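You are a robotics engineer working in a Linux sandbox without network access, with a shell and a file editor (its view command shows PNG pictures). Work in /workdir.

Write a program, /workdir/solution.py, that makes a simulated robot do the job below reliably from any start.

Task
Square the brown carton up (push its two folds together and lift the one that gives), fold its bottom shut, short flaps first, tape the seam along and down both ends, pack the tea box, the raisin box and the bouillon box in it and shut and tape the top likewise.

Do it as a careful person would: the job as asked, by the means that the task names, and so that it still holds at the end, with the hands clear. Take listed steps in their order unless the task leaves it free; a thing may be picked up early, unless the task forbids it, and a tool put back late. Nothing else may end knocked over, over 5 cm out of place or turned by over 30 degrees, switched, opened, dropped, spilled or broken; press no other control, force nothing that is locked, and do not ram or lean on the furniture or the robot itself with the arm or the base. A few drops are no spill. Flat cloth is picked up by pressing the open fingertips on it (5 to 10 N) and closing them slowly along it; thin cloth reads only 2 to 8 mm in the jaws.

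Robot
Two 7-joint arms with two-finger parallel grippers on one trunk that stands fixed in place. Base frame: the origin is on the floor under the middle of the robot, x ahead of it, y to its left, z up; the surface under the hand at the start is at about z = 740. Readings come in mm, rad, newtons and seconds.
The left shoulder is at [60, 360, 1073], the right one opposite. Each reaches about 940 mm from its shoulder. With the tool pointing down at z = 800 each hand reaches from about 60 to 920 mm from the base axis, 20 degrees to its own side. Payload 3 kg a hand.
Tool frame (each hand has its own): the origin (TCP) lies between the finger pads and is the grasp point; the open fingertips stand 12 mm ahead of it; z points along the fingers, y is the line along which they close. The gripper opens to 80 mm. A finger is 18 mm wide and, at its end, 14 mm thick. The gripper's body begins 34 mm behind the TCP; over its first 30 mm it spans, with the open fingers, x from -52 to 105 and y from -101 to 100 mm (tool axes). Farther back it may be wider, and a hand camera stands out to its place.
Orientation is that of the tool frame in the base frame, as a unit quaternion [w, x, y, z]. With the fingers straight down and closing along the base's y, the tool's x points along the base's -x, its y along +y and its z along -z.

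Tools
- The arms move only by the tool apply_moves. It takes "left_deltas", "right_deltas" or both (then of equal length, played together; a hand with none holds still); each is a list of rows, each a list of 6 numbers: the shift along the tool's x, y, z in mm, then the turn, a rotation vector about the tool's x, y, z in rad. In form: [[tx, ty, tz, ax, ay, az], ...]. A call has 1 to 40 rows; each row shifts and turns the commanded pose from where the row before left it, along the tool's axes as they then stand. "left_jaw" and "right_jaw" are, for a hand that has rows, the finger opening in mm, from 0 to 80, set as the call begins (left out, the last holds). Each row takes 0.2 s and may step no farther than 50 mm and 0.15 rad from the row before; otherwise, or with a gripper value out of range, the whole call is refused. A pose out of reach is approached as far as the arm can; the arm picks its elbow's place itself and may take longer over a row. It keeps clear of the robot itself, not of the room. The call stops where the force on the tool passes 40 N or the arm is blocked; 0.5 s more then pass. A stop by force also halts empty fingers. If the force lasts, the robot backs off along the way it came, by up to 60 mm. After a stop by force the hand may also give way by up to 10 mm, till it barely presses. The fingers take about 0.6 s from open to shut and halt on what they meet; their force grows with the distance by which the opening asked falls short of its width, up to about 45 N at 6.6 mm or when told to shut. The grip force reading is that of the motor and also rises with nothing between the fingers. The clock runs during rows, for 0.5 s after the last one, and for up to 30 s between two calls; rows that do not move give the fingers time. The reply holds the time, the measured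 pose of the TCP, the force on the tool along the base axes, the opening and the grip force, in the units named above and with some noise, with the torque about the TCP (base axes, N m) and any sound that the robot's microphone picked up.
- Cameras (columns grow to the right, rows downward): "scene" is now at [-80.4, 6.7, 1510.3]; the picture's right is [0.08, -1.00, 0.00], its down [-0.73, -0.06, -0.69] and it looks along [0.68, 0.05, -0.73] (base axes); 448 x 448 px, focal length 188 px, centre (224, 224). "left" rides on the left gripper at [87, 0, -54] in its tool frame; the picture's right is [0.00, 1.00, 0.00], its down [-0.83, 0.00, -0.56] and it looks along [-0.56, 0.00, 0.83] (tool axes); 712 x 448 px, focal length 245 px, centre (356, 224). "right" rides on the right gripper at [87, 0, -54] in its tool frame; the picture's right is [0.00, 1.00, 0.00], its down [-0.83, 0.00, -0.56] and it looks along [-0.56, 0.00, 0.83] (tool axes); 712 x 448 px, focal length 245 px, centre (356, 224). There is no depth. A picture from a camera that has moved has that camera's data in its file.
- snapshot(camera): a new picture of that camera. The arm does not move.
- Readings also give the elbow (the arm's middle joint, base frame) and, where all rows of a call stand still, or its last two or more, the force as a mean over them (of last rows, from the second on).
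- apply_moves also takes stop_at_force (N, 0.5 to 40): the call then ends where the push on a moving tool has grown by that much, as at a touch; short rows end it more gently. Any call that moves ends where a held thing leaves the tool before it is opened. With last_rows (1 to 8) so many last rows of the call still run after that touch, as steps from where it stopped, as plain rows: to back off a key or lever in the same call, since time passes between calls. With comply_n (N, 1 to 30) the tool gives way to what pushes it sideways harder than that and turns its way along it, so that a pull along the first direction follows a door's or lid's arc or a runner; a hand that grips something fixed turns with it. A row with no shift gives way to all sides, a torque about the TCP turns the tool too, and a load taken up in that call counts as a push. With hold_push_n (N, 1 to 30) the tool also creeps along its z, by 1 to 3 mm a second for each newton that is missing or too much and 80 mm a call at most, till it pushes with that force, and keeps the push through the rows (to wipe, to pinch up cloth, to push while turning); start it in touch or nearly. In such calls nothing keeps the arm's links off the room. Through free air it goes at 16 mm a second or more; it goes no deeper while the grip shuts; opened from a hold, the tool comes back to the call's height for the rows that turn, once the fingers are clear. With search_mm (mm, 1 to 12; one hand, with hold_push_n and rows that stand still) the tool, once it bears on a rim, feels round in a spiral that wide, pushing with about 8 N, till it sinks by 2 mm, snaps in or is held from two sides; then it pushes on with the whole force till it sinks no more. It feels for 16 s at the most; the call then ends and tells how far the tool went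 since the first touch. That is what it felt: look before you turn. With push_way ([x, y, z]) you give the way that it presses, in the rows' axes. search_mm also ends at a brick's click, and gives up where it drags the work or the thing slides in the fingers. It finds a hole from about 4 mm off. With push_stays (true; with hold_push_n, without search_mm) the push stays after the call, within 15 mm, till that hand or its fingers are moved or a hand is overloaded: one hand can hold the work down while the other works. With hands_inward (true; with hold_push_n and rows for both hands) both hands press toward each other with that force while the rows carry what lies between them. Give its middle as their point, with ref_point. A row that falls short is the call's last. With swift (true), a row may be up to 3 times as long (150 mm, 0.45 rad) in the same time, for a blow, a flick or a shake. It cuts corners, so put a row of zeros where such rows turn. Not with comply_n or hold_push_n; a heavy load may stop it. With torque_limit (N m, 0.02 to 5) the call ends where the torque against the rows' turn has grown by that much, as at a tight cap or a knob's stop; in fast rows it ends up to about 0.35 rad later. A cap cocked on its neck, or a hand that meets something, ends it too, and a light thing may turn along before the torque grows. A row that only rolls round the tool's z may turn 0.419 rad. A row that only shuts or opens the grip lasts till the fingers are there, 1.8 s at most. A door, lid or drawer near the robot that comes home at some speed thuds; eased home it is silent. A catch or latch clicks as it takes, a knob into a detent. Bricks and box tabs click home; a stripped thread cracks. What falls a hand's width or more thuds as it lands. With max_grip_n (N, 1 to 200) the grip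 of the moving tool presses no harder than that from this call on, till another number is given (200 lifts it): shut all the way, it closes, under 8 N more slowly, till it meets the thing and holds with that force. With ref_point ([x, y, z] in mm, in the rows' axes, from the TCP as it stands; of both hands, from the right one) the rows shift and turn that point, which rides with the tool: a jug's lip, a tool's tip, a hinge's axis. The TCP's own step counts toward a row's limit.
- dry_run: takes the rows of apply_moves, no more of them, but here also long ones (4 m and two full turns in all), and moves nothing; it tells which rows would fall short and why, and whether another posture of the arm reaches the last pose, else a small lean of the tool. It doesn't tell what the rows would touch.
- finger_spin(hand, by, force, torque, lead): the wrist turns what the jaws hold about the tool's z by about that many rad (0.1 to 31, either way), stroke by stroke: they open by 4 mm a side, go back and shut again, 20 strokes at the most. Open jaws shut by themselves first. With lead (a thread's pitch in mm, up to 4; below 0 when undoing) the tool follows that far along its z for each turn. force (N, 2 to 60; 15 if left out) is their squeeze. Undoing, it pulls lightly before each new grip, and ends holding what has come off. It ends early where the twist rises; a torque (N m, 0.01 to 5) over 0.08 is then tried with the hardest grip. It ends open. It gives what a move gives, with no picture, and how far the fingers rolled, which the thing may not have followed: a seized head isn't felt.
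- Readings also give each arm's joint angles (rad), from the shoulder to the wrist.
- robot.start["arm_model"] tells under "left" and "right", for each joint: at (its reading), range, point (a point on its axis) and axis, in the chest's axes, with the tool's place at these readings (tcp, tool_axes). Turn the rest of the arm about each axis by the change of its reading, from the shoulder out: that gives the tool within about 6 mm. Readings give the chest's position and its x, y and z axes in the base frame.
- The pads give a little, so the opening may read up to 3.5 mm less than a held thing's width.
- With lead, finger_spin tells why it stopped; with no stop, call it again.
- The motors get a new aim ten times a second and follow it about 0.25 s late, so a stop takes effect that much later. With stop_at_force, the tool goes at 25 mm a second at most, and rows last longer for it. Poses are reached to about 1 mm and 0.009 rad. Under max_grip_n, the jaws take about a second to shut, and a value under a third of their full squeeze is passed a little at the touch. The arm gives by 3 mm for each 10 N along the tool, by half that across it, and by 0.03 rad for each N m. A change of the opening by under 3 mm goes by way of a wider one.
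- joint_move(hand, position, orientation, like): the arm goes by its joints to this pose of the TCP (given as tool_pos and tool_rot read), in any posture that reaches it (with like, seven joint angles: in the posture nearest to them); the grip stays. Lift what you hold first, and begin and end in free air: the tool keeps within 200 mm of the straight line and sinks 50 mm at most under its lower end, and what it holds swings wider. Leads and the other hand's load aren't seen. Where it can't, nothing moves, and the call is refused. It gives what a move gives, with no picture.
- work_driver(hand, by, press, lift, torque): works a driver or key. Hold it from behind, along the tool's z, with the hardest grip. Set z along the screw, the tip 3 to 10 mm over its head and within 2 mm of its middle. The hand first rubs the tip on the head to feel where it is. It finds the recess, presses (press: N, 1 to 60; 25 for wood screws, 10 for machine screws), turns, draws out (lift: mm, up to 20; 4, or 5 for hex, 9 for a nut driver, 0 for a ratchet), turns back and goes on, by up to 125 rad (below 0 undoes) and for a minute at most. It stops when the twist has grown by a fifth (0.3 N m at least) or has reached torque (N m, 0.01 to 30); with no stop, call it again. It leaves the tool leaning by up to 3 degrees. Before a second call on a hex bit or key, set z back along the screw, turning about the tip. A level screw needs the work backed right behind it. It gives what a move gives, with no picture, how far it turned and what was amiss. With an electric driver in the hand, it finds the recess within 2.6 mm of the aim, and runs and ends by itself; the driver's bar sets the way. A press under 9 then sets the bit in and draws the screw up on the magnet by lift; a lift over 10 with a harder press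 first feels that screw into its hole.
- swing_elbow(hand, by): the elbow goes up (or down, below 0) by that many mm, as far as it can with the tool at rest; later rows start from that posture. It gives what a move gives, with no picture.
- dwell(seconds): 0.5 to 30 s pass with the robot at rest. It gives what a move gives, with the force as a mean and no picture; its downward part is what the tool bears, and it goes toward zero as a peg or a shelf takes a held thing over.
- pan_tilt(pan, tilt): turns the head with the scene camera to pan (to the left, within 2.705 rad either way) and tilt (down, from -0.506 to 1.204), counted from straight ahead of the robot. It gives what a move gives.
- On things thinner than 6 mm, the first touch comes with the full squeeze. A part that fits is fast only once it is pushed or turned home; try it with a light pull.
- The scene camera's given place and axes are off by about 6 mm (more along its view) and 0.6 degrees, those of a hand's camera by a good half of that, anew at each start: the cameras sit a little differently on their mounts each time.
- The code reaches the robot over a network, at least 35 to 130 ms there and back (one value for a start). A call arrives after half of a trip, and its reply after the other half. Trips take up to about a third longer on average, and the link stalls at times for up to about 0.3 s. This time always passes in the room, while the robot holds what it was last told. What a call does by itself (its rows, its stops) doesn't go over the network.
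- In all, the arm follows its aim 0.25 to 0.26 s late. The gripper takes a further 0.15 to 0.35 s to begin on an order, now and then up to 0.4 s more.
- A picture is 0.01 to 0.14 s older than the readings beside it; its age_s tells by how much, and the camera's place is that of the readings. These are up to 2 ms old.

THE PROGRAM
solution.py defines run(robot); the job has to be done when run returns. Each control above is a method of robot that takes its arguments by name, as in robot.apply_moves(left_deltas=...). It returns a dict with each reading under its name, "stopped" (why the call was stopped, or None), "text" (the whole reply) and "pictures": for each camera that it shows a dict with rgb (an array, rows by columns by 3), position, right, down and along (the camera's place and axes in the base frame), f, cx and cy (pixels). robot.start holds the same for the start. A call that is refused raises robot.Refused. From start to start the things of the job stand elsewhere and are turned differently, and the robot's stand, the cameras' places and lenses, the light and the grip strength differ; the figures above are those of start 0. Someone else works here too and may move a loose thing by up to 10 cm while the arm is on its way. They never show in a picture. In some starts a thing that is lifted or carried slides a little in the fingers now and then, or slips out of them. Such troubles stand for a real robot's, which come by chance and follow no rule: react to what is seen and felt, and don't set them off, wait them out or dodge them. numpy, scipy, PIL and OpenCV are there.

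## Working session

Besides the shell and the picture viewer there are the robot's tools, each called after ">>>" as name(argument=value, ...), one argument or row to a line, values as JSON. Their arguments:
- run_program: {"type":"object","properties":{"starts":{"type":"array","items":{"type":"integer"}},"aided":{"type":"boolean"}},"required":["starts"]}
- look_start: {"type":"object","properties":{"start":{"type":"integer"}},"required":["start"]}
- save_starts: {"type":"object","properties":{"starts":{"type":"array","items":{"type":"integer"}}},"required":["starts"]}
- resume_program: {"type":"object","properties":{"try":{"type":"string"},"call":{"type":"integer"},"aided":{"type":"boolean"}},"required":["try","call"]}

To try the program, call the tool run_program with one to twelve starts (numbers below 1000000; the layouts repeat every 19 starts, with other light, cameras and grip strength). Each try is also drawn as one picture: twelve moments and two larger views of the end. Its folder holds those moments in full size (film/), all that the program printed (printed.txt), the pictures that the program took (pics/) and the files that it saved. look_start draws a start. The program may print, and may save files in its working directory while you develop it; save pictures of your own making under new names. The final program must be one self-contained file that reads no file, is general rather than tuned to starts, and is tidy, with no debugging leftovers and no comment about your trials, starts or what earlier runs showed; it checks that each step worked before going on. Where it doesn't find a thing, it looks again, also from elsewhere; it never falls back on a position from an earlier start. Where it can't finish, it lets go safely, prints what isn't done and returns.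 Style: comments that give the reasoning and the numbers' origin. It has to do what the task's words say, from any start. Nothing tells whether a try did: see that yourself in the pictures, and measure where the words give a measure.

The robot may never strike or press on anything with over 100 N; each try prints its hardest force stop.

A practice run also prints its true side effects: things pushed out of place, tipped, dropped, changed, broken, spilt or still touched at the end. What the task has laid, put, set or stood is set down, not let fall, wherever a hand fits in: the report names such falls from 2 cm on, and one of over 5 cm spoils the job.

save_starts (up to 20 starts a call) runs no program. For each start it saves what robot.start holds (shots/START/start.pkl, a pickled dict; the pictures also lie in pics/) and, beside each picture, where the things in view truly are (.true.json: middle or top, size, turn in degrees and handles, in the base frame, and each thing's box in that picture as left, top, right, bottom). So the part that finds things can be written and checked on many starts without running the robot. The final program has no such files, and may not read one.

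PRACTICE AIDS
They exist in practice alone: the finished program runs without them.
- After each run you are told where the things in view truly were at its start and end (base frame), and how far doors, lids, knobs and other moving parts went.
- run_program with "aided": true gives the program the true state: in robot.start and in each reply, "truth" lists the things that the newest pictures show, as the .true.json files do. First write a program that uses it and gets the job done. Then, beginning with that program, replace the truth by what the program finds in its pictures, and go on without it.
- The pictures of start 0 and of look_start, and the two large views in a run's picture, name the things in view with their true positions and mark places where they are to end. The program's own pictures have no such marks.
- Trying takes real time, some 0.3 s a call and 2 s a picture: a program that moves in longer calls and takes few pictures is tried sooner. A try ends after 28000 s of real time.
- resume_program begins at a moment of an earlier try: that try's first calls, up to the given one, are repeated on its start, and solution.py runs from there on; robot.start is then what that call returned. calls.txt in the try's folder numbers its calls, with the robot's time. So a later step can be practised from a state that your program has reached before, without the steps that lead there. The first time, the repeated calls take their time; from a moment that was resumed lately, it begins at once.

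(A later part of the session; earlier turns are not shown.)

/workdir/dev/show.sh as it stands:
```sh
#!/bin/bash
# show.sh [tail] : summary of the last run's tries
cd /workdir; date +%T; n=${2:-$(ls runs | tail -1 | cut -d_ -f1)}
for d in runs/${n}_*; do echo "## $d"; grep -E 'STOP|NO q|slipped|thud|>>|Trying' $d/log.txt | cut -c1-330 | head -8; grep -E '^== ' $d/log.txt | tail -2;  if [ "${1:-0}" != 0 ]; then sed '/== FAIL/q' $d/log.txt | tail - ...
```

>>> run_program(
  starts=[45,46,47,50,52,55],
  aided=true,
)

```text
start 45: the program ran to its end; ended at 657 s after 365 calls; force stops 1, the hardest at 40 N; side effects: none; picture: runs/046_start45/film.png
truly, at the start (base frame, mm): tea box middle [632.0, 131.0, 760.0], turned 120.0 degrees; brown carton inside top [794.0, -224.0, 818.0], turned -159.0 degrees; raisin box middle [727.0, -18.0, 755.0], turned 151.0 degrees; bouillon box middle [773.0, 171.0, 756.0], turned 154.0 degrees; brown carton back bottom flap middle [638.0, -237.0, 751.0], turned to 0.0 degrees (shut 90.0, open 0.0); brown carton right bottom flap middle [612.0, -252.0, 744.0], turned to -0.0 degrees (shut 90.0, open 0.0); brown carton back wall middle [670.0, -320.0, 751.0], turned to 178.0 degrees (shut 90.0, open 0.0); brown carton back top flap middle [703.0, -403.0, 751.0], turned to 0.0 degrees (shut 90.0, open 0.0); brown carton front bottom flap middle [778.0, -183.0, 742.0], turned to 0.0 degrees (shut 90.0, open 0.0); brown carton left bottom flap middle [807.0, -175.0, 748.0], turned to 0.0 degrees (shut 90.0, open 0.0); brown carton left wall middle [838.0, -254.0, 748.0], turned to 2.0 degrees (shut 90.0, open 0.0); brown carton front top flap middle [842.0, -348.0, 742.0], turned to 0.0 degrees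 (shut 90.0, open 0.0); brown carton left top flap middle [869.0, -334.0, 748.0], turned to 0.0 degrees (shut 90.0, open 0.0)
truly, at the end (base frame, mm): brown carton middle [568.0, -29.0, 792.0], turned 87.0 degrees; tea box middle [573.0, 332.0, 760.0], turned 85.0 degrees; raisin box middle [641.0, 283.0, 755.0], turned 90.0 degrees; bouillon box middle [703.0, 349.0, 756.0], turned 90.0 degrees; brown carton right top flap middle [651.0, 111.0, 857.0], turned to -62.2 degrees (shut 90.0, open 0.0); brown carton right wall middle [651.0, 77.0, 792.0], turned to 87.4 degrees (shut 90.0, open 0.0); brown carton left top flap middle [639.0, -170.0, 857.0], turned to -61.4 degrees (shut 90.0, open 0.0); brown carton right bottom flap middle [650.0, 39.0, 746.0], turned to 89.8 degrees (shut 90.0, open 0.0); brown carton left wall middle [639.0, -136.0, 792.0], turned to 87.4 degrees (shut 90.0, open 0.0); brown carton back top flap middle [722.0, -31.0, 881.0], turned to -0.6 degrees (shut 90.0, open 0.0); brown carton front top flap middle [533.0, -27.0, 858.0], turned to -67.5 degrees (shut 90.0, open 0.0); brown carton back wall middle [722.0, -30.0, 792.0], turned to 92.6 degrees (shut 90.0, open 0.0); brown carton back bottom flap middle [684.0, -28.0, 742.0], turned to 90.0 degrees (shut 90.0, open 0.0); brown carton front bottom flap middle [606.0, -31.0, 742.0], turned to 90.1 degrees (shut 90.0, open 0.0); brown carton left bottom flap middle [640.0, -98.0, 746.0], turned to 89.8 degrees (shut 90.0, open 0.0)
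truly, parts that move: brown carton back bottom flap turns from 90 (shut) to 0 (open) degrees: 0 at the start, -0.5 to 90.3 on the way, 90 at the end; brown carton right bottom flap turns from 90 (shut) to 0 (open) degrees: -0 at the start, -0 to 113.3 on the way, 89.8 at the end; brown carton back wall turns from 90 (shut) to 0 (open) degrees: 178 at the start, 45.7 to 178 on the way, 92.6 at the end; brown carton back top flap turns from 90 (shut) to 0 (open) degrees: 0 at the start, -1.7 to 1.6 on the way, -0.6 at the end; brown carton front bottom flap turns from 90 (shut) to 0 (open) degrees: 0 at the start, -1 to 90.3 on the way, 90.1 at the end; brown carton left bottom flap turns from 90 (shut) to 0 (open) degrees: 0 at the start, 0 to 113.3 on the way, 89.8 at the end; brown carton left wall turns from 90 (shut) to 0 (open) degrees: 2 at the start, 2 to 134.3 on the way, 87.4 at the end; brown carton front top flap turns from 90 (shut) to 0 (open) degrees: 0 at the start, -127.1 to 3.3 on the way, -67.5 at the end
FAIL 13 Trouble('the raisin box is not in the carton')

start 46: the program ran to its end; ended at 452 s after 210 calls; force stops 0; side effects: carton back bottom is still touched; carton front bottom is still touched; tape gun is still touched; picture: runs/046_start46/film.png
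truly, at the start (base frame, mm): brown carton middle [646.0, -267.0, 742.0], turned -66.0 degrees; tea box middle [647.0, 83.0, 760.0], turned 167.0 degrees; brown carton inside top [605.0, -285.0, 818.0], turned -66.0 degrees; raisin box middle [622.0, -84.0, 755.0], turned -161.0 degrees; bouillon box middle [772.0, 46.0, 756.0], turned 171.0 degrees; brown carton back bottom flap middle [624.0, -440.0, 751.0], turned to 0.0 degrees (shut 90.0, open 0.0); brown carton front bottom flap middle [564.0, -302.0, 742.0], turned to 0.0 degrees (shut 90.0, open 0.0); brown carton left bottom flap middle [556.0, -273.0, 748.0], turned to 0.0 degrees (shut 90.0, open 0.0); brown carton right bottom flap middle [640.0, -466.0, 744.0], turned to -0.0 degrees (shut 90.0, open 0.0); brown carton back wall middle [706.0, -404.0, 751.0], turned to 178.0 degrees (shut 90.0, open 0.0); brown carton left wall middle [633.0, -239.0, 748.0], turned to 2.0 degrees (shut 90.0, open 0.0); brown carton back top flap middle [787.0, -368.0, 751.0], turned to 0.0 degrees (shut 90.0, open 0.0); brown carton left top flap middle [711.0, -205.0, 748.0], turned to 0.0 degrees (shut 90.0, open 0.0); brown carton front top flap middle [727.0, -231.0, 742.0], turned to 0.0 degrees (shut 90.0, open 0.0)
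truly, at the end (base frame, mm): brown carton middle [645.0, 46.0, 866.0], turned -179.0 degrees; tea box middle [655.0, 301.0, 760.0], turned 91.0 degrees; brown carton inside top [646.0, -31.0, 911.0], turned -179.0 degrees; raisin box middle [571.0, 289.0, 755.0], turned 90.0 degrees; bouillon box middle [735.0, 295.0, 756.0], turned 90.0 degrees; brown carton right bottom flap middle [574.0, -34.0, 913.0], turned to 90.0 degrees (shut 90.0, open 0.0); brown carton back bottom flap middle [641.0, -70.0, 917.0], turned to 90.3 degrees (shut 90.0, open 0.0); brown carton front bottom flap middle [646.0, 7.0, 917.0], turned to 90.3 degrees (shut 90.0, open 0.0); red tape gun middle [648.0, -40.0, 1073.0], turned 3.0 degrees; brown carton right wall middle [536.0, -33.0, 866.0], turned to 87.4 degrees (shut 90.0, open 0.0); brown carton left bottom flap middle [712.0, -29.0, 913.0], turned to 90.0 degrees (shut 90.0, open 0.0); brown carton right top flap middle [536.0, -33.0, 782.0], turned to 0.0 degrees (shut 90.0, open 0.0); leaflet middle [977.0, -199.0, 873.0], turned -81.0 degrees
truly, parts that move: brown carton back bottom flap turns from 90 (shut) to 0 (open) degrees: 0 at the start, -0.5 to 90.3 on the way, 90.3 at the end; brown carton front bottom flap turns from 90 (shut) to 0 (open) degrees: 0 at the start, -0.7 to 90.3 on the way, 90.3 at the end; brown carton left bottom flap turns from 90 (shut) to 0 (open) degrees: 0 at the start, 0 to 113.7 on the way, 90 at the end; brown carton right bottom flap turns from 90 (shut) to 0 (open) degrees: -0 at the start, -0 to 114 on the way, 90 at the end; brown carton back wall turns from 90 (shut) to 0 (open) degrees: 178 at the start, 48.6 to 178 on the way, 92.6 at the end; brown carton left wall turns from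 90 (shut) to 0 (open) degrees: 2 at the start, 2 to 131.4 on the way, 87.4 at the end; brown carton back top flap turns from 90 (shut) to 0 (open) degrees: 0 at the start, -0.4 to 3.3 on the way, -0 at the end; brown carton left top flap turns from 90 (shut) to 0 (open) degrees: 0 at the start, 0 to 0 on the way, 0 at the end
FAIL 8 Trouble('stopped in row 7 (left hand): the arm was blocked (hand on something outside); the commanded pose is now the measured one')

start 47: the program ran to its end; ended at 96 s after 61 calls; force stops 0; side effects: none; picture: runs/046_start47/film.png
truly, at the start (base frame, mm): tea box middle [590.0, -45.0, 760.0], turned -165.0 degrees; brown carton inside top [797.0, -232.0, 818.0], turned -172.0 degrees; raisin box middle [793.0, -64.0, 755.0], turned -75.0 degrees; bouillon box middle [754.0, 132.0, 756.0], turned 164.0 degrees; brown carton right top flap middle [637.0, -385.0, 744.0], turned to -0.0 degrees (shut 90.0, open 0.0); brown carton back top flap middle [667.0, -385.0, 751.0], turned to 0.0 degrees (shut 90.0, open 0.0); brown carton right wall middle [625.0, -301.0, 744.0], turned to 2.0 degrees (shut 90.0, open 0.0); brown carton back wall middle [655.0, -297.0, 751.0], turned to 178.0 degrees (shut 90.0, open 0.0); brown carton right bottom flap middle [613.0, -217.0, 744.0], turned to -0.0 degrees (shut 90.0, open 0.0); brown carton back bottom flap middle [642.0, -209.0, 751.0], turned to 0.0 degrees (shut 90.0, open 0.0); brown carton front top flap middle [816.0, -364.0, 742.0], turned to 0.0 degrees (shut 90.0, open 0.0); brown carton left top flap middle [845.0, -356.0, 748.0], turned to 0.0 degrees (shut 90.0, open 0.0); brown carton left wall middle [833.0, -271.0, 748.0], turned to 2.0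 degrees (shut 90.0, open 0.0); red tape gun middle [754.0, -666.0, 769.0], turned 10.0 degrees; brown carton front bottom flap middle [791.0, -188.0, 742.0], turned to 0.0 degrees (shut 90.0, open 0.0)
truly, at the end (base frame, mm): tea box middle [577.0, 287.0, 760.0], turned 90.0 degrees; brown carton inside top [797.0, -232.0, 818.0], turned -172.0 degrees; raisin box middle [873.0, -15.0, 755.0], turned -69.0 degrees; bouillon box middle [658.0, 292.0, 756.0], turned 90.0 degrees; brown carton left bottom flap middle [821.0, -187.0, 748.0], turned to 0.0 degrees (shut 90.0, open 0.0); brown carton front bottom flap middle [791.0, -188.0, 742.0], turned to 0.0 degrees (shut 90.0, open 0.0); brown carton left wall middle [833.0, -271.0, 748.0], turned to 2.0 degrees (shut 90.0, open 0.0); brown carton back bottom flap middle [642.0, -209.0, 751.0], turned to 0.0 degrees (shut 90.0, open 0.0); brown carton back wall middle [655.0, -297.0, 751.0], turned to 178.0 degrees (shut 90.0, open 0.0); brown carton left top flap middle [845.0, -356.0, 748.0], turned to 0.0 degrees (shut 90.0, open 0.0); leaflet middle [1079.0, -320.0, 873.0], turned -90.0 degrees; brown carton back top flap middle [667.0, -385.0, 751.0], turned to 0.0 degrees (shut 90.0, open 0.0)
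truly, parts that move: brown carton right top flap turns from 90 (shut) to 0 (open) degrees: -0 at the start, -0 to -0 on the way, -0 at the end; brown carton back top flap turns from 90 (shut) to 0 (open) degrees: 0 at the start, 0 to 0 on the way, 0 at the end; brown carton right wall turns from 90 (shut) to 0 (open) degrees: 2 at the start, 2 to 2 on the way, 2 at the end; brown carton back wall turns from 90 (shut) to 0 (open) degrees: 178 at the start, 178 to 178 on the way, 178 at the end; brown carton right bottom flap turns from 90 (shut) to 0 (open) degrees: -0 at the start, -0 to -0 on the way, -0 at the end; brown carton back bottom flap turns from 90 (shut) to 0 (open) degrees: 0 at the start, 0 to 0 on the way, 0 at the end; brown carton front top flap turns from 90 (shut) to 0 (open) degrees: 0 at the start, 0 to 0 on the way, 0 at the end; brown carton left top flap turns from 90 (shut) to 0 (open) degrees: 0 at the start, 0 to 0 on the way, 0 at the end
FAIL 1 Trouble('a pose is out of reach')

start 50: the program ran to its end; ended at 78 s after 46 calls; force stops 1, the hardest at 44 N; side effects: none; picture: runs/046_start50/film.png
truly, at the start (base frame, mm): brown carton middle [711.0, -83.0, 742.0], turned -82.0 degrees; tea box middle [690.0, 248.0, 760.0], turned -150.0 degrees; brown carton inside top [667.0, -89.0, 818.0], turned -82.0 degrees; raisin box middle [867.0, 195.0, 755.0], turned 22.0 degrees; bouillon box middle [687.0, 390.0, 756.0], turned -153.0 degrees; brown carton back bottom flap middle [642.0, -243.0, 751.0], turned to 0.0 degrees (shut 90.0, open 0.0); brown carton back wall middle [730.0, -232.0, 751.0], turned to 178.0 degrees (shut 90.0, open 0.0); brown carton front bottom flap middle [623.0, -95.0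, 742.0], turned to 0.0 degrees (shut 90.0, open 0.0); brown carton left bottom flap middle [623.0, -64.0, 748.0], turned to 0.0 degrees (shut 90.0, open 0.0); brown carton back top flap middle [818.0, -220.0, 751.0], turned to 0.0 degrees (shut 90.0, open 0.0); brown carton left wall middle [707.0, -53.0, 748.0], turned to 2.0 degrees (shut 90.0, open 0.0); red tape gun middle [753.0, -503.0, 769.0], turned 10.0 degrees; brown carton front top flap middle [799.0, -71.0, 742.0], turned to 0.0 degrees (shut 90.0, open 0.0); brown carton left top flap middle [791.0, -42.0, 748.0], turned to 0.0 degrees (shut 90.0, open 0.0)
truly, at the end (base frame, mm): brown carton middle [648.0, -60.0, 742.0], turned -92.0 degrees; tea box middle [695.0, 264.0, 760.0], turned -149.0 degrees; brown carton inside top [603.0, -58.0, 818.0], turned -92.0 degrees; raisin box middle [571.0, 422.0, 755.0], turned -90.0 degrees; bouillon box middle [687.0, 390.0, 756.0], turned -153.0 degrees; brown carton back bottom flap middle [557.0, -114.0, 884.0], turned to 0.0 degrees (shut 90.0, open 0.0); brown carton back wall middle [646.0, -117.0, 884.0], turned to 112.5 degrees (shut 90.0, open 0.0); brown carton back top flap middle [734.0, -121.0, 884.0], turned to 0.0 degrees (shut 90.0, open 0.0); brown carton right bottom flap middle [558.0, -192.0, 812.0], turned to -0.0 degrees (shut 90.0, open 0.0); brown carton right wall middle [642.0, -195.0, 812.0], turned to 67.5 degrees (shut 90.0, open 0.0); brown carton left bottom flap middle [566.0, 21.0, 814.0], turned to 0.0 degrees (shut 90.0, open 0.0); brown carton left wall middle [651.0, 18.0, 814.0], turned to 67.5 degrees (shut 90.0, open 0.0); brown carton right top flap middle [727.0, -198.0, 812.0], turned to -0.0 degrees (shut 90.0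, open 0.0); brown carton left top flap middle [736.0, 15.0, 814.0], turned to 0.0 degrees (shut 90.0, open 0.0); brown carton front bottom flap middle [559.0, -57.0, 742.0], turned to 0.6 degrees (shut 90.0, open 0.0)
truly, parts that move: brown carton back bottom flap turns from 90 (shut) to 0 (open) degrees: 0 at the start, 0 to 0 on the way, 0 at the end; brown carton back wall turns from 90 (shut) to 0 (open) degrees: 178 at the start, 57.6 to 178 on the way, 112.5 at the end; brown carton front bottom flap turns from 90 (shut) to 0 (open) degrees: 0 at the start, 0 to 0.6 on the way, 0.6 at the end; brown carton left bottom flap turns from 90 (shut) to 0 (open) degrees: 0 at the start, 0 to 0 on the way, 0 at the end; brown carton back top flap turns from 90 (shut) to 0 (open) degrees: 0 at the start, 0 to 0 on the way, 0 at the end; brown carton left wall turns from 90 (shut) to 0 (open) degrees: 2 at the start, 2 to 122.4 on the way, 67.5 at the end; brown carton front top flap turns from 90 (shut) to 0 (open) degrees: 0 at the start, 0 to 0.1 on the way, 0.1 at the end; brown carton left top flap turns from 90 (shut) to 0 (open) degrees: 0 at the start, 0 to 0 on the way, 0 at the end
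FAIL 2 Trouble('the carton does not look as it should')

start 52: the program ran to its end; ended at 146 s after 87 calls; force stops 1, the hardest at 40 N; side effects: none; picture: runs/046_start52/film.png
truly, at the start (base frame, mm): brown carton middle [764.0, -213.0, 742.0], turned -100.0 degrees; tea box middle [736.0, 12.0, 760.0], turned 100.0 degrees; brown carton inside top [720.0, -205.0, 818.0], turned -100.0 degrees; raisin box middle [875.0, 80.0, 755.0], turned 5.0 degrees; bouillon box middle [753.0, 199.0, 756.0], turned -29.0 degrees; brown carton back bottom flap middle [650.0, -345.0, 751.0], turned to 0.0 degrees (shut 90.0, open 0.0); brown carton front bottom flap middle [676.0, -198.0, 742.0], turned to 0.0 degrees (shut 90.0, open 0.0); brown carton back wall middle [738.0, -361.0, 751.0], turned to 178.0 degrees (shut 90.0, open 0.0); brown carton left bottom flap middle [685.0, -169.0, 748.0], turned to 0.0 degrees (shut 90.0, open 0.0); brown carton left wall middle [769.0, -183.0, 748.0], turned to 2.0 degrees (shut 90.0, open 0.0); brown carton back top flap middle [825.0, -376.0, 751.0], turned to 0.0 degrees (shut 90.0, open 0.0); brown carton front top flap middle [851.0, -228.0, 742.0], turned to 0.0 degrees (shut 90.0, open 0.0); brown carton left top flap middle [853.0, -198.0, 748.0], turned to 0.0 degrees (shut 90.0, open 0.0)
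truly, at the end (base frame, mm): brown carton middle [700.0, 15.0, 742.0], turned -96.0 degrees; tea box middle [624.0, 332.0, 760.0], turned 90.0 degrees; brown carton inside top [656.0, 19.0, 819.0], turned -96.0 degrees; raisin box middle [747.0, 343.0, 755.0], turned -90.0 degrees; bouillon box middle [687.0, 256.0, 756.0], turned -90.0 degrees; brown carton back bottom flap middle [597.0, -120.0, 784.0], turned to 0.3 degrees (shut 90.0, open 0.0); brown carton back wall middle [685.0, -129.0, 784.0], turned to 165.1 degrees (shut 90.0, open 0.0); brown carton left bottom flap middle [619.0, 56.0, 765.0], turned to 0.6 degrees (shut 90.0, open 0.0); brown carton right bottom flap middle [598.0, -153.0, 762.0], turned to 0.5 degrees (shut 90.0, open 0.0); brown carton right wall middle [682.0, -163.0, 761.0], turned to 14.9 degrees (shut 90.0, open 0.0); brown carton left wall middle [704.0, 48.0, 765.0], turned to 14.9 degrees (shut 90.0, open 0.0); brown carton back top flap middle [774.0, -139.0, 784.0], turned to -0.2 degrees (shut 90.0, open 0.0); brown carton front bottom flap middle [612.0, 24.0, 742.0], turned to -0.3 degrees (shut 90.0, open 0.0); brown carton right top flap middle [766.0, -171.0, 762.0], turned to 1.0 degrees (shut 90.0, open 0.0); brown carton left top flap middle [788.0, 39.0, 765.0], turned to 0.6 degrees (shut 90.0, open 0.0); brown carton front top flap middle [789.0, 6.0, 742.0], turned to 0.2 degrees (shut 90.0, open 0.0)
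truly, parts that move: brown carton back bottom flap turns from 90 (shut) to 0 (open) degrees: 0 at the start, 0 to 0.3 on the way, 0.3 at the end; brown carton front bottom flap turns from 90 (shut) to 0 (open) degrees: 0 at the start, -0.3 to 0.1 on the way, -0.3 at the end; brown carton back wall turns from 90 (shut) to 0 (open) degrees: 178 at the start, 148.4 to 178 on the way, 165.1 at the end; brown carton left bottom flap turns from 90 (shut) to 0 (open) degrees: 0 at the start, 0 to 0.6 on the way, 0.6 at the end; brown carton left wall turns from 90 (shut) to 0 (open) degrees: 2 at the start, 2 to 31.6 on the way, 14.9 at the end; brown carton back top flap turns from 90 (shut) to 0 (open) degrees: 0 at the start, -0.2 to 0 on the way, -0.2 at the end; brown carton front top flap turns from 90 (shut) to 0 (open) degrees: 0 at the start, 0 to 0.7 on the way, 0.2 at the end; brown carton left top flap turns from 90 (shut) to 0 (open) degrees: 0 at the start, 0 to 0.6 on the way, 0.6 at the end
FAIL 2 Trouble('the carton does not look as it should')

start 55: the program ran to its end; ended at 329 s after 152 calls; force stops 1, the hardest at 40 N; side effects: carton back bottom is still touched; carton front bottom is still touched; tape gun is still touched; picture: runs/046_start55/film.png
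truly, at the start (base frame, mm): brown carton middle [668.0, -263.0, 742.0], turned -97.0 degrees; tea box middle [613.0, 157.0, 760.0], turned -96.0 degrees; brown carton inside top [623.0, -257.0, 818.0], turned -97.0 degrees; raisin box middle [728.0, 136.0, 755.0], turned 50.0 degrees; bouillon box middle [596.0, -52.0, 756.0], turned 36.0 degrees; brown carton back bottom flap middle [560.0, -400.0, 751.0], turned to 0.0 degrees (shut 90.0, open 0.0); brown carton back wall middle [648.0, -412.0, 751.0], turned to 178.0 degrees (shut 90.0, open 0.0); brown carton front bottom flap middle [579.0, -252.0, 742.0], turned to 0.0 degrees (shut 90.0, open 0.0); brown carton left bottom flap middle [587.0, -222.0, 748.0], turned to 0.0 degrees (shut 90.0, open 0.0); brown carton left wall middle [671.0, -233.0, 748.0], turned to 2.0 degrees (shut 90.0, open 0.0); brown carton back top flap middle [736.0, -423.0, 751.0], turned to 0.0 degrees (shut 90.0, open 0.0); brown carton front top flap middle [756.0, -274.0, 742.0], turned to 0.0 degrees (shut 90.0, open 0.0); brown carton left top flap middle [756.0, -244.0, 748.0], turned to 0.0 degrees (shut 90.0, open 0.0); red tape gun middle [738.0, -613.0, 769.0], turned -9.0 degrees
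truly, at the end (base frame, mm): brown carton middle [651.0, 47.0, 866.0], turned -179.0 degrees; tea box middle [571.0, 305.0, 760.0], turned -90.0 degrees; brown carton inside top [652.0, -30.0, 911.0], turned -179.0 degrees; brown carton right bottom flap middle [580.0, -33.0, 913.0], turned to 89.9 degrees (shut 90.0, open 0.0); brown carton back bottom flap middle [646.0, -69.0, 917.0], turned to 90.2 degrees (shut 90.0, open 0.0); brown carton front bottom flap middle [651.0, 8.0, 917.0], turned to 90.2 degrees (shut 90.0, open 0.0); red tape gun middle [740.0, -613.0, 769.0], turned -9.0 degrees; brown carton right wall middle [542.0, -32.0, 866.0], turned to 87.5 degrees (shut 90.0, open 0.0); brown carton back wall middle [646.0, -107.0, 866.0], turned to 92.5 degrees (shut 90.0, open 0.0); brown carton left bottom flap middle [717.0, -28.0, 913.0], turned to 89.9 degrees (shut 90.0, open 0.0); brown carton right top flap middle [542.0, -31.0, 782.0], turned to 0.0 degrees (shut 90.0, open 0.0); brown carton left wall middle [755.0, -29.0, 866.0], turned to 87.5 degrees (shut 90.0, open 0.0); brown carton back top flap middle [646.0, -106.0, 778.0], turned to 0.8 degrees (shut 90.0, open 0.0); brown carton left top flap middle [755.0, -29.0, 782.0], turned to 0.0 degrees (shut 90.0, open 0.0); leaflet middle [985.0, -100.0, 873.0], turned -110.0 degrees
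truly, parts that move: brown carton back bottom flap turns from 90 (shut) to 0 (open) degrees: 0 at the start, -0.4 to 90.3 on the way, 90.2 at the end; brown carton back wall turns from 90 (shut) to 0 (open) degrees: 178 at the start, 48.6 to 178 on the way, 92.5 at the end; brown carton front bottom flap turns from 90 (shut) to 0 (open) degrees: 0 at the start, -0.2 to 90.3 on the way, 90.2 at the end; brown carton left bottom flap turns from 90 (shut) to 0 (open) degrees: 0 at the start, 0 to 115.1 on the way, 89.9 at the end; brown carton left wall turns from 90 (shut) to 0 (open) degrees: 2 at the start, 2 to 131.5 on the way, 87.5 at the end; brown carton back top flap turns from 90 (shut) to 0 (open) degrees: 0 at the start, -0.5 to 4.3 on the way, 0.8 at the end; brown carton front top flap turns from 90 (shut) to 0 (open) degrees: 0 at the start, -2.3 to 1.7 on the way, 1 at the end; brown carton left top flap turns from 90 (shut) to 0 (open) degrees: 0 at the start, 0 to 0 on the way, 0 at the end
FAIL 8 Trouble('stopped in row 2 (right hand): the force on the tool passed its limit at 40 N (the readings are from after the stop); the commanded pose is n
```

```bash
cd /workdir; dev/show.sh;  n=$(ls runs | tail -1 | cut -d_ -f1); grep -hE 'SLOT|TAPE|AREA' runs/${n}*/log.txt
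```

```text
18:28:22
## runs/046_start45
 #151 314s roll_tape L(600,-32,933)F(1,1,14)w80 R(650,-29,1088)F(7,0,7)w22 heard=rip, rip, rip | gun(690,-30,1070)y-2t90  >> the left forearm leant on something, up to 6 N
 #152 316s roll_tape R(620,-40,1092)F(0,2,-1)w22 heard=rip STOP stopped in row 7 (right hand): the force on the tool passed its limit at 40 N (the readings are from after the stop); the commanded pose is now the measured one | carton(660,48,866)y180t90 gun(658,-39,1072)y1t92  >> the left forearm leant on something, up to 31 N
Trying again to tape the bottom: stopped in row 7 (right hand): the force on the tool passed its limit at 40 N (the readings are from after the stop); the commanded pose is now the measured one
 #181 389s roll_tape L(612,-29,933)F(0,-1,14)w79 R(651,-31,1089)F(5,-1,6)w22 heard=rip, rip | carton(661,49,866)y180t90 gun(690,-31,1071)y0t90  >> the left forearm leant on something, up to 7 N
 #182 392s roll_tape L(612,-27,933)F(-3,0,15)w80 R(602,-39,1089)F(11,-15,6)w22 heard=rip | carton(661,50,866)y180t90 gun(641,-37,1070)y3t92 Bt=-2  >> the left forearm leant on something, up to 27 N
 #183 394s roll_tape L(692,63,1006)w79 R(598,-30,1088)F(-1,0,5)w22 heard=rip | carton(661,48,866)y180t90 gun(637,-30,1070)y-1t90 Ft=1  >> the left forearm leant on something, up to 15 N
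Trying again to pack the raisin box: the raisin box is not in the carton
Trying again to pack the raisin box: the raisin box is not in the carton
== 13 pack the raisin box (call 241, 518s)
== FAIL in 13: Trouble('the raisin box is not in the carton')
## runs/046_start46
 #126 266s roll_tape L(604,-28,933)F(2,1,17)w80 R(646,-31,1091)F(9,-3,9)w22 heard=rip, rip | gun(686,-31,1071)y-1t90  >> the left forearm leant on something, up to 10 N
 #127 267s press L(604,-28,933)F(0,0,14)w80 R(644,-31,1092)F(4,-5,3)w22 | gun(684,-31,1071)y-1t90  >> the left forearm leant on something, up to 10 N
 #128 269s roll_tape L(604,-26,934)F(-3,3,6)w80 R(611,-39,1095)F(2,-1,-1)w22 heard=rip STOP stopped in row 7 (left hand): the arm was blocked (hand on something outside); the commanded pose is now the measured one | carton(652,47,866)y-180t90 gun(650,-38,1073)y1t92  >> the left forearm leant on something, up to 31 N
Trying again to tape the bottom: stopped in row 7 (left hand): the arm was blocked (hand on something outside); the commanded pose is now the measured one
 #153 326s take R(695,-706,937)F(-1,0,2)w0 STOP stopped in row 6 (right hand): the held thing left the tool; the commanded pose is now the measured one | gun(738,-696,769)y-15 
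Something slipped out of the right hand.
Something slipped out of the right hand.
 #172 367s roll_tape L(604,-30,934)F(0,0,5)w80 R(646,-32,1091)F(8,-3,10)w22 heard=rip, rip | carton(643,45,866)y-179t90 gun(686,-32,1071)y0t90  >> the left forearm leant on something, up to 11 N
== 8 tape the bottom (call 115, 231s)
== FAIL in 8: Trouble('stopped in row 7 (left hand): the arm was blocked (hand on something outside); the commanded pose is now the measured one')
## runs/046_start47
 #42 69s drag L(870,-5,819)w0 >> left hand out of reach, approached as far as the arm can: row 1 (row 1: the arm is stretched; short by 13.0 mm and 0.0 rad)
Trying again to make room: a pose is out of reach
 #50 82s drag L(872,-7,831)w0 >> left hand out of reach, approached as far as the arm can: row 1 (row 1: the arm is stretched; short by 24.0 mm and 0.0 rad)
Trying again to make room: a pose is out of reach
 #58 96s drag L(870,-7,820)w0 >> left hand out of reach, approached as far as the arm can: row 1 (row 1: the arm is stretched; short by 13.0 mm and 0.0 rad)
== 1 make room (call 9, 8s)
== FAIL in 1: Trouble('a pose is out of reach')
## runs/046_start50
 #36 66s open_up L(656,117,792)F(2,3,-1)w61 R(648,-62,899)F(0,1,4)w60 STOP stopped in row 4 (left hand): the force on the tool passed its limit at 44 N (the readings are from after the stop); the commanded pose is now the measured one | carton(648,-59,750)y-93t5 tea(695,262,760)y-150 
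Trying again to open the carton: stopped in row 4 (left hand): the force on the tool passed its limit at 44 N (the readings are from after the stop); the commanded pose is now the measured one
  FIND#40 carton NO q[0.01, 0.01, 0.22, 0.22, 0.22, 0.22, 0.22, 0.22] (647,-88,89,178,0,0,0,0) err(1.8 47.2 1.0)
  FIND#43 carton NO q[0.07, 0.07, 0.43, 0.43, 0.42, 0.42, 0.43, 0.43] (647,-88,89,178,0,0,0,0) err(1.8 47.2 1.0)
== 2 open the carton (call 20, 32s)
== FAIL in 2: Trouble('the carton does not look as it should')
## runs/046_start52
 #77 133s open_up L(702,108,753)F(-2,2,4)w60 R(682,-244,844)F(1,-4,0)w59 STOP stopped in row 13 (left hand): the force on the tool passed its limit at 40 N (the readings are from after the stop); the commanded pose is now the measured one | carton(694,-8,745)y-93t1 LW=32 
Trying again to open the carton: stopped in row 13 (left hand): the force on the tool passed its limit at 40 N (the readings are from after the stop); the commanded pose is now the measured one
 #78 138s let_go L(703,115,1048)w60 R(684,-228,1050)w59 heard=thud | carton(700,15,742)y-96 LW=15 
  FIND#81 carton NO q[0.34, 0.34, 0.33, 0.33, 0.33, 0.33, 0.34, 0.34] (690,-86,87,178,0,0,0,0) err(-2.2 -26.4 3.2)
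  FIND#84 carton NO q[0.5, 0.5, 0.5, 0.5, 0.5, 0.5, 0.5, 0.5] (690,-86,87,178,0,0,0,0) err(-2.2 -26.4 3.2)
== 2 open the carton (call 48, 78s)
== FAIL in 2: Trouble('the carton does not look as it should')
## runs/046_start55
 #112 234s roll_tape L(604,-31,933)F(4,0,18)w80 R(644,-34,1092)F(20,-3,12)w22 heard=rip, rip, rip | carton(651,43,866)y-179t90 gun(685,-35,1071)y-2t90  >> the left forearm leant on something, up to 16 N
 #113 236s press L(603,-30,933)F(1,1,18)w80 R(641,-34,1092)F(9,-6,6)w22 | carton(651,44,866)y-179t90 gun(681,-34,1071)y-1t90 Ft=-2  >> the left forearm leant on something, up to 17 N
 #114 237s roll_tape R(614,-40,1094)F(0,-1,-2)w22 heard=rip STOP stopped in row 6 (left hand): the arm was blocked (hand on something outside); the commanded pose is now the measured one | carton(651,45,866)y-179t90 gun(653,-40,1073)y1t92  >> the left forearm leant on something, up to 28 N
Trying again to tape the bottom: stopped in row 6 (left hand): the arm was blocked (hand on something outside); the commanded pose is now the measured one
 #115 239s let_go R(616,-39,1213)F(0,0,-4)w22 heard=snap | gun(656,-38,1192)y1t91  >> the left forearm leant on something, up to 5 N
 #143 313s roll_tape L(604,-33,933)F(2,1,14)w80 R(647,-30,1092)F(13,-1,9)w22 heard=rip, rip | gun(687,-30,1071)y0t90  >> the left forearm leant on something, up to 12 N
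 #144 314s press L(604,-33,933)F(1,0,13)w80 R(646,-31,1092)F(11,-2,4)w22 | gun(686,-30,1071)y0t90  >> the left forearm leant on something, up to 12 N
 #145 316s roll_tape R(613,-40,1095)F(0,-3,-3)w22 heard=rip STOP stopped in row 7 (left hand): the arm was blocked (hand on something outside); the commanded pose is now the measured one | carton(651,47,866)y-179t90 gun(653,-38,1073)y3t92  >> the left forearm leant on something, up to 41 N
== 8 tape the bottom (call 101, 201s)
== FAIL in 8: Trouble('stopped in row 2 (right hand): the force on the tool passed its limit at 40 N (the readings are from after the stop); the commanded pose is now the measured one')
SLOT 1.55 0.04 21.350700310832746
TAPE [0.57, 0.5, 0.52, 0.54, 0.53, 0.5, 0.47] [0.34, 0.51]
SLOT 1.7 0.21 113.50784295476602
SLOT 2.94 0.19 8.104975073890719
SLOT 1.82 0.04 97.49432135874122
SLOT 1.82 0.05 80.1957577464169
SLOT 1.5 0.06 82.74674907199251
```

```bash
cd /workdir && wc -l src/*.py && cat src/p1_geometry.py src/p3_rig.py
```

```text
  221 src/p1_geometry.py
  227 src/p2_vision.py
  131 src/p3_rig.py
  683 src/p4_job.py
 1262 total
"""Set up a flat carton, tape its bottom, pack three boxes in it, and shut and tape its top.

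Lengths are in mm, angles in degrees, forces in N, places in the robot's base frame.
A pose is a pair (position, 3 x 3 axes).

The carton weighs under 1 N and a crease takes about 0.3 N m to bend, so one hand alone would only
shove it about. Every fold is therefore made by both hands against each other, or by one while the
other holds, and the carton is turned between steps so that the flaps in work lie left and right.
"""
import copy
import functools
import itertools
import math

import cv2
import numpy as np
from scipy.spatial.transform import Rotation

# ---------------------------------------------------------------- geometry

X, Y, Z = np.eye(3)
SIDES = {"left": 1, "right": -1}
TABLE = 740.0


def vec(*numbers):
    return np.array(numbers, float)


def norm(v):
    return float(np.linalg.norm(v))


def sin(angle):
    return math.sin(math.radians(angle))


def cos(angle):
    return math.cos(math.radians(angle))


def wrap(angle, period=360):
    return (angle + period / 2) % period - period / 2


def span(start, end, step):
    """Even steps from start to end, both included, none longer than step."""
    return np.linspace(start, end, max(1, math.ceil(abs(end - start) / step)) + 1)


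def heading(angle):
    return vec(cos(angle), sin(angle), 0)


def turn(axis, angle):
    return cv2.Rodrigues(np.asarray(axis, float) * math.radians(angle))[0]


def axes(fingers, camera_side):
    return np.column_stack([camera_side, np.cross(fingers, camera_side), fingers])


def leaning(out, lean):
    """Axes of a hand whose camera is on the side `out` and whose wrist leans that way from upright."""
    return axes(-cos(lean) * Z - sin(lean) * out, cos(lean) * out - sin(lean) * Z)


DOWN = leaning(-X, 0)


def with_point(point, R, at):
    """The pose with axes R that brings `point` of the tool frame to the place `at`."""
    return np.asarray(at, float) - R @ np.asarray(point, float), R


class Frame:
    """A place and heading on the table. Heights stay those of the base frame."""

    def __init__(self, x, y, yaw=0.0):
        self.origin, self.yaw, self.R = vec(x, y, 0), yaw, turn(Z, yaw)

    def points(self, P):
        return self.origin + np.asarray(P, float) @ self.R.T

    def local(self, P):
        return (np.asarray(P, float) - self.origin) @ self.R

    def pose(self, pose):
        return self.points(pose[0]), self.R @ pose[1]

    def toward(self, other, part):
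        x, y, _ = self.origin + part * (other.origin - self.origin)
        return Frame(x, y, self.yaw + part * (other.yaw - self.yaw))


# ---------------------------------------------------------------- the things, as sets of convex parts

# Each thing has a state, the doubt in each of its numbers before a look, and a blot: the height and
# size of its patch of colour, and how far its middle may be from that of the patch. upset() changes
# it to the other way in which it may be found: fallen on another side, or with its flaps sprung up.

CUBE = np.array(list(itertools.product((0, 1), repeat=3)), float)

# The carton is 210 x 150 mm inside, of 3.5 mm board. Heights count from the middle of its walls.
LENGTH, WIDTH, BOARD, FLAP = 210.0, 150.0, 3.5, 75.0
END, SIDE = (LENGTH + BOARD) / 2, (WIDTH + BOARD) / 2   # from the middle to a short, a long flap's crease
SHORT_CREASE, LONG_CREASE = 47.0, 51.0                  # the long flaps fold over the short ones
SEALED = LONG_CREASE + BOARD / 2                        # to the outside of a shut end
OPEN = LONG_CREASE + FLAP                               # to the edge of an open one

BOXES = {"raisin": (85.0, 54.0, 30.0), "bouillon": (75.0, 45.0, 32.0), "tea": (105.0, 56.0, 40.0)}

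# The tape gun lies on its side. Its frame has x from the handle toward the roller, and z up.
GUN_HEIGHT = 29.0                       # of that frame over the table
# The gun is held on its handle, as near the roll as the fingers fit. Even there its weight turns it
# between the pads till the handle's end lies against the hand, at 19 degrees; so it is taken that way.
GUN_GRIP, GUN_HOLD = vec(-41, -16.7, 0), leaning(-X, 19)
GUN_ROLLER = vec(142, -50.5, 0)
ROLLER_RADIUS, HANDLE_WIDTH = 12.0, 22.0


def block(low, high):
    return np.asarray(low, float) + CUBE * np.subtract(high, low)


GUN_HANDLE = np.vstack([block(vec(-152.5, -27.7, -17) + bevel, vec(-22, -5.7, 15) - bevel) for bevel in 3.5 - 3.5 * np.eye(3)])
GUN_HUB = np.array([(37 + 37.4 * cos(angle), 9.8 + 37.4 * sin(angle), 24) for angle in range(0, 360, 15)])


class Gun:
    """State: x, y, yaw. Only the red parts are matched, since the roll has the carton's colour."""
    name, colour = "tape gun", "red"
    blot = 785, 120, 110

    def __init__(self, flipped=False):
        self.flipped = flipped
        self.state, self.doubt = np.zeros(3), vec(30, 30, 15)

    def frame(self):
        return Frame(*self.state[:3])

    def upset(self):
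        self.flipped = not self.flipped

    def parts(self, state):
        shapes = [GUN_HANDLE * (1, -1, -1)] if self.flipped else [GUN_HANDLE, GUN_HUB]
        return [Frame(*state).points(part + (TABLE + GUN_HEIGHT) * Z) for part in shapes]


class Box:
    """State: x, y, yaw. The size is given as it lies: length, width, height."""
    blot = 760, 60, 30

    def __init__(self, name, size):
        self.name, self.colour, self.size = name + " box", name, vec(*size)
        self.state, self.doubt = np.zeros(3), vec(30, 30, 20)

    def frame(self):
        return Frame(*self.state[:3])

    def upset(self):
        self.size = self.size[[0, 2, 1]]

    def parts(self, state):
        return [Frame(*state).points((CUBE - (0.5, 0.5, 0)) * self.size + TABLE * Z)]


class Carton:
    """State: x, y, yaw, the angle between its walls, and how far the four flaps in work are folded in.

    Its own axes are a (along the seam), b (across) and c (out of the end in work). Standing or
    lying, yaw is the heading of a; on end, that of c. The flaps are those at +a, -a, +b and -b.
    """
    name, colour = "carton", "card"
    blot = 747, 260, 70
    ATTITUDES = {"standing": np.eye(3), "lying": np.column_stack([X, Z, -Y]), "on end": np.column_stack([-Z, Y, X])}

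    def __init__(self, attitude, sealed, x, y, yaw, corner=90.0, flaps=(0, 0, 0, 0)):
        self.attitude, self.sealed = attitude, sealed     # sealed: the end that is not in work is shut
        self.state = vec(x, y, yaw, corner, *flaps)
        self.doubt = vec(30, 30, 15, 5, 10, 10, 10, 10)

    def frame(self, quarter=0):
        """The carton's place; with quarter = 90, turned so that the seam runs along the frame's y."""
        x, y, yaw = self.state[:3]
        return Frame(x, y, yaw - quarter)

    @property
    def middle(self):
        """Height of the walls' middle when it stands."""
        return TABLE + (SEALED if self.sealed else OPEN)

    @property
    def rim(self):
        return self.middle + LONG_CREASE

    @property
    def flaps(self):
        return self.state[4:]

    def upset(self):
        self.flaps[:] = np.minimum(self.flaps, (60, 60, 42, 42))

    def parts(self, state):
        a, b = X * LENGTH / 2, heading(state[3]) * WIDTH / 2
        panels = []
        for (middle, along, crease), fold in zip(
                ((a, b, SHORT_CREASE), (-a, -b, SHORT_CREASE), (b, -a, LONG_CREASE), (-b, a, LONG_CREASE)), state[4:]):
            out = vec(along[1], -along[0], 0) / norm(along)
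            centre = middle + out * BOARD / 2
            panels.append((centre - crease * Z, 2 * along, BOARD * out, 2 * crease * Z))
            # The slots between the flaps take about 2.5 mm off each of their sides.
            slotted = 2 * along * (1 - 2.5 / norm(along))
            for up, angle in ((Z, fold), (-Z, 90.0 * self.sealed)):
                panels.append((centre + crease * up, slotted, BOARD * (cos(angle) * out + sin(angle) * up),
                               FLAP * (cos(angle) * up - sin(angle) * out)))
        panels = np.array(panels)
        corners = (panels[:, :1] + (CUBE - (0.5, 0.5, 0)) @ panels[:, 1:]) @ self.ATTITUDES[self.attitude].T
        height = {"standing": self.middle, "lying": TABLE + BOARD + b[1], "on end": TABLE + BOARD + LENGTH / 2}
        return list(Frame(*state[:3]).points(corners + height[self.attitude] * Z))


# ---------------------------------------------------------------- moving

class Trouble(Exception):
    """A step that did not work, in words."""


SHOULDERS = {hand: vec(60, 360 * side, 1073) for hand, side in SIDES.items()}
# The two edges of the fingertips: on the camera's side, which is the lower one when the hand leans, and opposite.
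HEEL, TOE = vec(9, 0, 12), vec(-9, 0, 12)


def reaches(hand, pose):
    """Whether the arm is long enough: its wrist joint lies 209 behind the TCP and 88 off the tool's axis."""
    x, y, z = (SHOULDERS[hand] - pose[0]) @ pose[1]
    return math.hypot(math.hypot(x, y) - 88, z + 209) < 705     # 719 with the elbow straight


def shifted(pose, by):
    return pose[0] + by, pose[1]


def row(start, end):
    """Shift and turn from one pose to another, in the axes of the first."""
    return np.concatenate([(end[0] - start[0]) @ start[1], Rotation.from_matrix(start[1].T @ end[1]).as_rotvec()])


def after(pose, step):
    return pose[0] + pose[1] @ step[:3], pose[1] @ cv2.Rodrigues(step[3:])[0]


def both(value):
    return dict.fromkeys(SIDES, value)


class Rig:
    """The robot, moved by poses in the base frame."""

    def __init__(self, robot):
        self.robot, self.reply = robot, robot.start
        self.aim = {hand: self.pose(hand) for hand in SIDES}
        self.mounts = {hand: np.zeros(6) for hand in SIDES}
        self.casts = both(TABLE_CAST)

    def pose(self, hand):
        w, x, y, z = self.reply[hand + "_tool_rot"]
        return vec(*self.reply[hand + "_tool_pos"]), Rotation.from_quat([x, y, z, w]).as_matrix()

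    def force(self, hand):
        return vec(*self.reply[hand + "_wrist_force"])

    def width(self, hand):
        return self.reply[hand + "_width"]

    def heard(self, sound):
        return sound in str(self.reply.get("heard"))

    def look(self, *hands):
        return [View(self.robot.snapshot(camera=hand)["pictures"][hand], self.casts[hand], self.mounts[hand])
                for hand in hands]

    def move(self, legs, step=40.0, jaws=None, rest=0, **options):
        """Leads the hands straight from leg to leg (each a dict of hand: pose), `step` mm in 0.2 s at most.

        Returns whether a touch that was asked for ended the move. Any other stop is a Trouble.
        """
        jaws = jaws or {}
        hands = [hand for hand in SIDES if hand in jaws or any(hand in leg for leg in legs)]
        track = [dict(self.aim)]
        for leg in legs:
            start = track[-1]
            ways = {hand: row(start[hand], leg.get(hand, start[hand])) for hand in hands}
            count = int(max(max(norm(way[:3]) / step, norm(way[3:]) / 0.14) for way in ways.values()) - 0.01) + 1
            track += [{hand: after(start[hand], ways[hand] * k / count) for hand in hands} for k in range(1, count + 1)]
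        track += track[-1:] * rest
        for first in range(0, len(track) - 1, 40):
            part = track[first:first + 41]
            rows = {hand + "_deltas": [row(a[hand], b[hand]).tolist() for a, b in zip(part, part[1:])] for hand in hands}
            openings = {hand + "_jaw": float(width) for hand, width in jaws.items() if first == 0}
            try:
                self.reply = self.robot.apply_moves(**rows, **openings, **options)
            except self.robot.Refused as refusal:
                raise Trouble(str(refusal)) from refusal
            stop = self.reply["stopped"] or ("a pose is out of reach" if "out of reach" in self.reply["text"] else None)
            for hand in hands:
                # Rows count from the commanded pose. After a stop that is where the hand stands. An unloaded
                # hand is within 1 mm of it, so leaning on the reading then keeps errors from adding up.
                trust = 1 if stop else vec(0.5, 0.5, 0.5, 0.1, 0.1, 0.1) * (norm(self.force(hand)) < 1.5)
                self.aim[hand] = after(part[-1][hand], trust * row(part[-1][hand], self.pose(hand)))
            if stop and "as much as was asked" in stop:
                return True
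            if stop:
                raise Trouble(stop)
        return False

    def go(self, hand, *poses, jaw=None, **options):
        return self.move([{hand: pose} for pose in poses], jaws=None if jaw is None else {hand: jaw}, **options)

    def shift(self, hand, by, **options):
        return self.go(hand, shifted(self.aim[hand], by), **options)

    def grip(self, hand, width, force=200):
        self.go(hand, self.aim[hand], jaw=width, max_grip_n=force)
        return self.width(hand)


# ---------------------------------------------------------------- poses of the hands at the carton

# A finger's corners along its length: it thickens from 14 at its end to 25 near the gripper's body.
FINGERS = np.array([(x, side * np.interp(z, (-22, -5), (25, 14)), z)
                    for x in (-9, 9) for side in (-1, 1) for z in np.arange(-34, 12.1, 0.5)])


def at_flap(crease, out, fold, radius, R, inside=False):
    """Fingers with axes R against a flap that is folded in by `fold`, their tips `radius` from its crease."""
    along = cos(fold) * Z - sin(fold) * out
    face = (cos(fold) * out + sin(fold) * Z) * (-1 if inside else 1)
    corners = (FINGERS - 12 * Z) @ R.T
    sunk = -(corners[radius + corners @ along <= FLAP] @ face).min()
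    return with_point(12 * Z, R, crease + radius * along + (sunk + BOARD / 2) * face)


def clamp(frame, x, z, half, pitch):
    """Both hands against opposite walls. They lean by 45 degrees, so that only the fingertips touch."""
    return {hand: frame.pose(with_point(TOE, turn(Y, pitch) @ leaning(side * Y, 45), (x, side * half, z)))
            for hand, side in SIDES.items()}


def on_seam(frame, x, y, z):
    """The open left hand turned across the seam by 15 degrees, so that a fingertip is on each long flap."""
    return frame.pose(with_point(HEEL, leaning(heading(105), 45), (x, y, z)))
```

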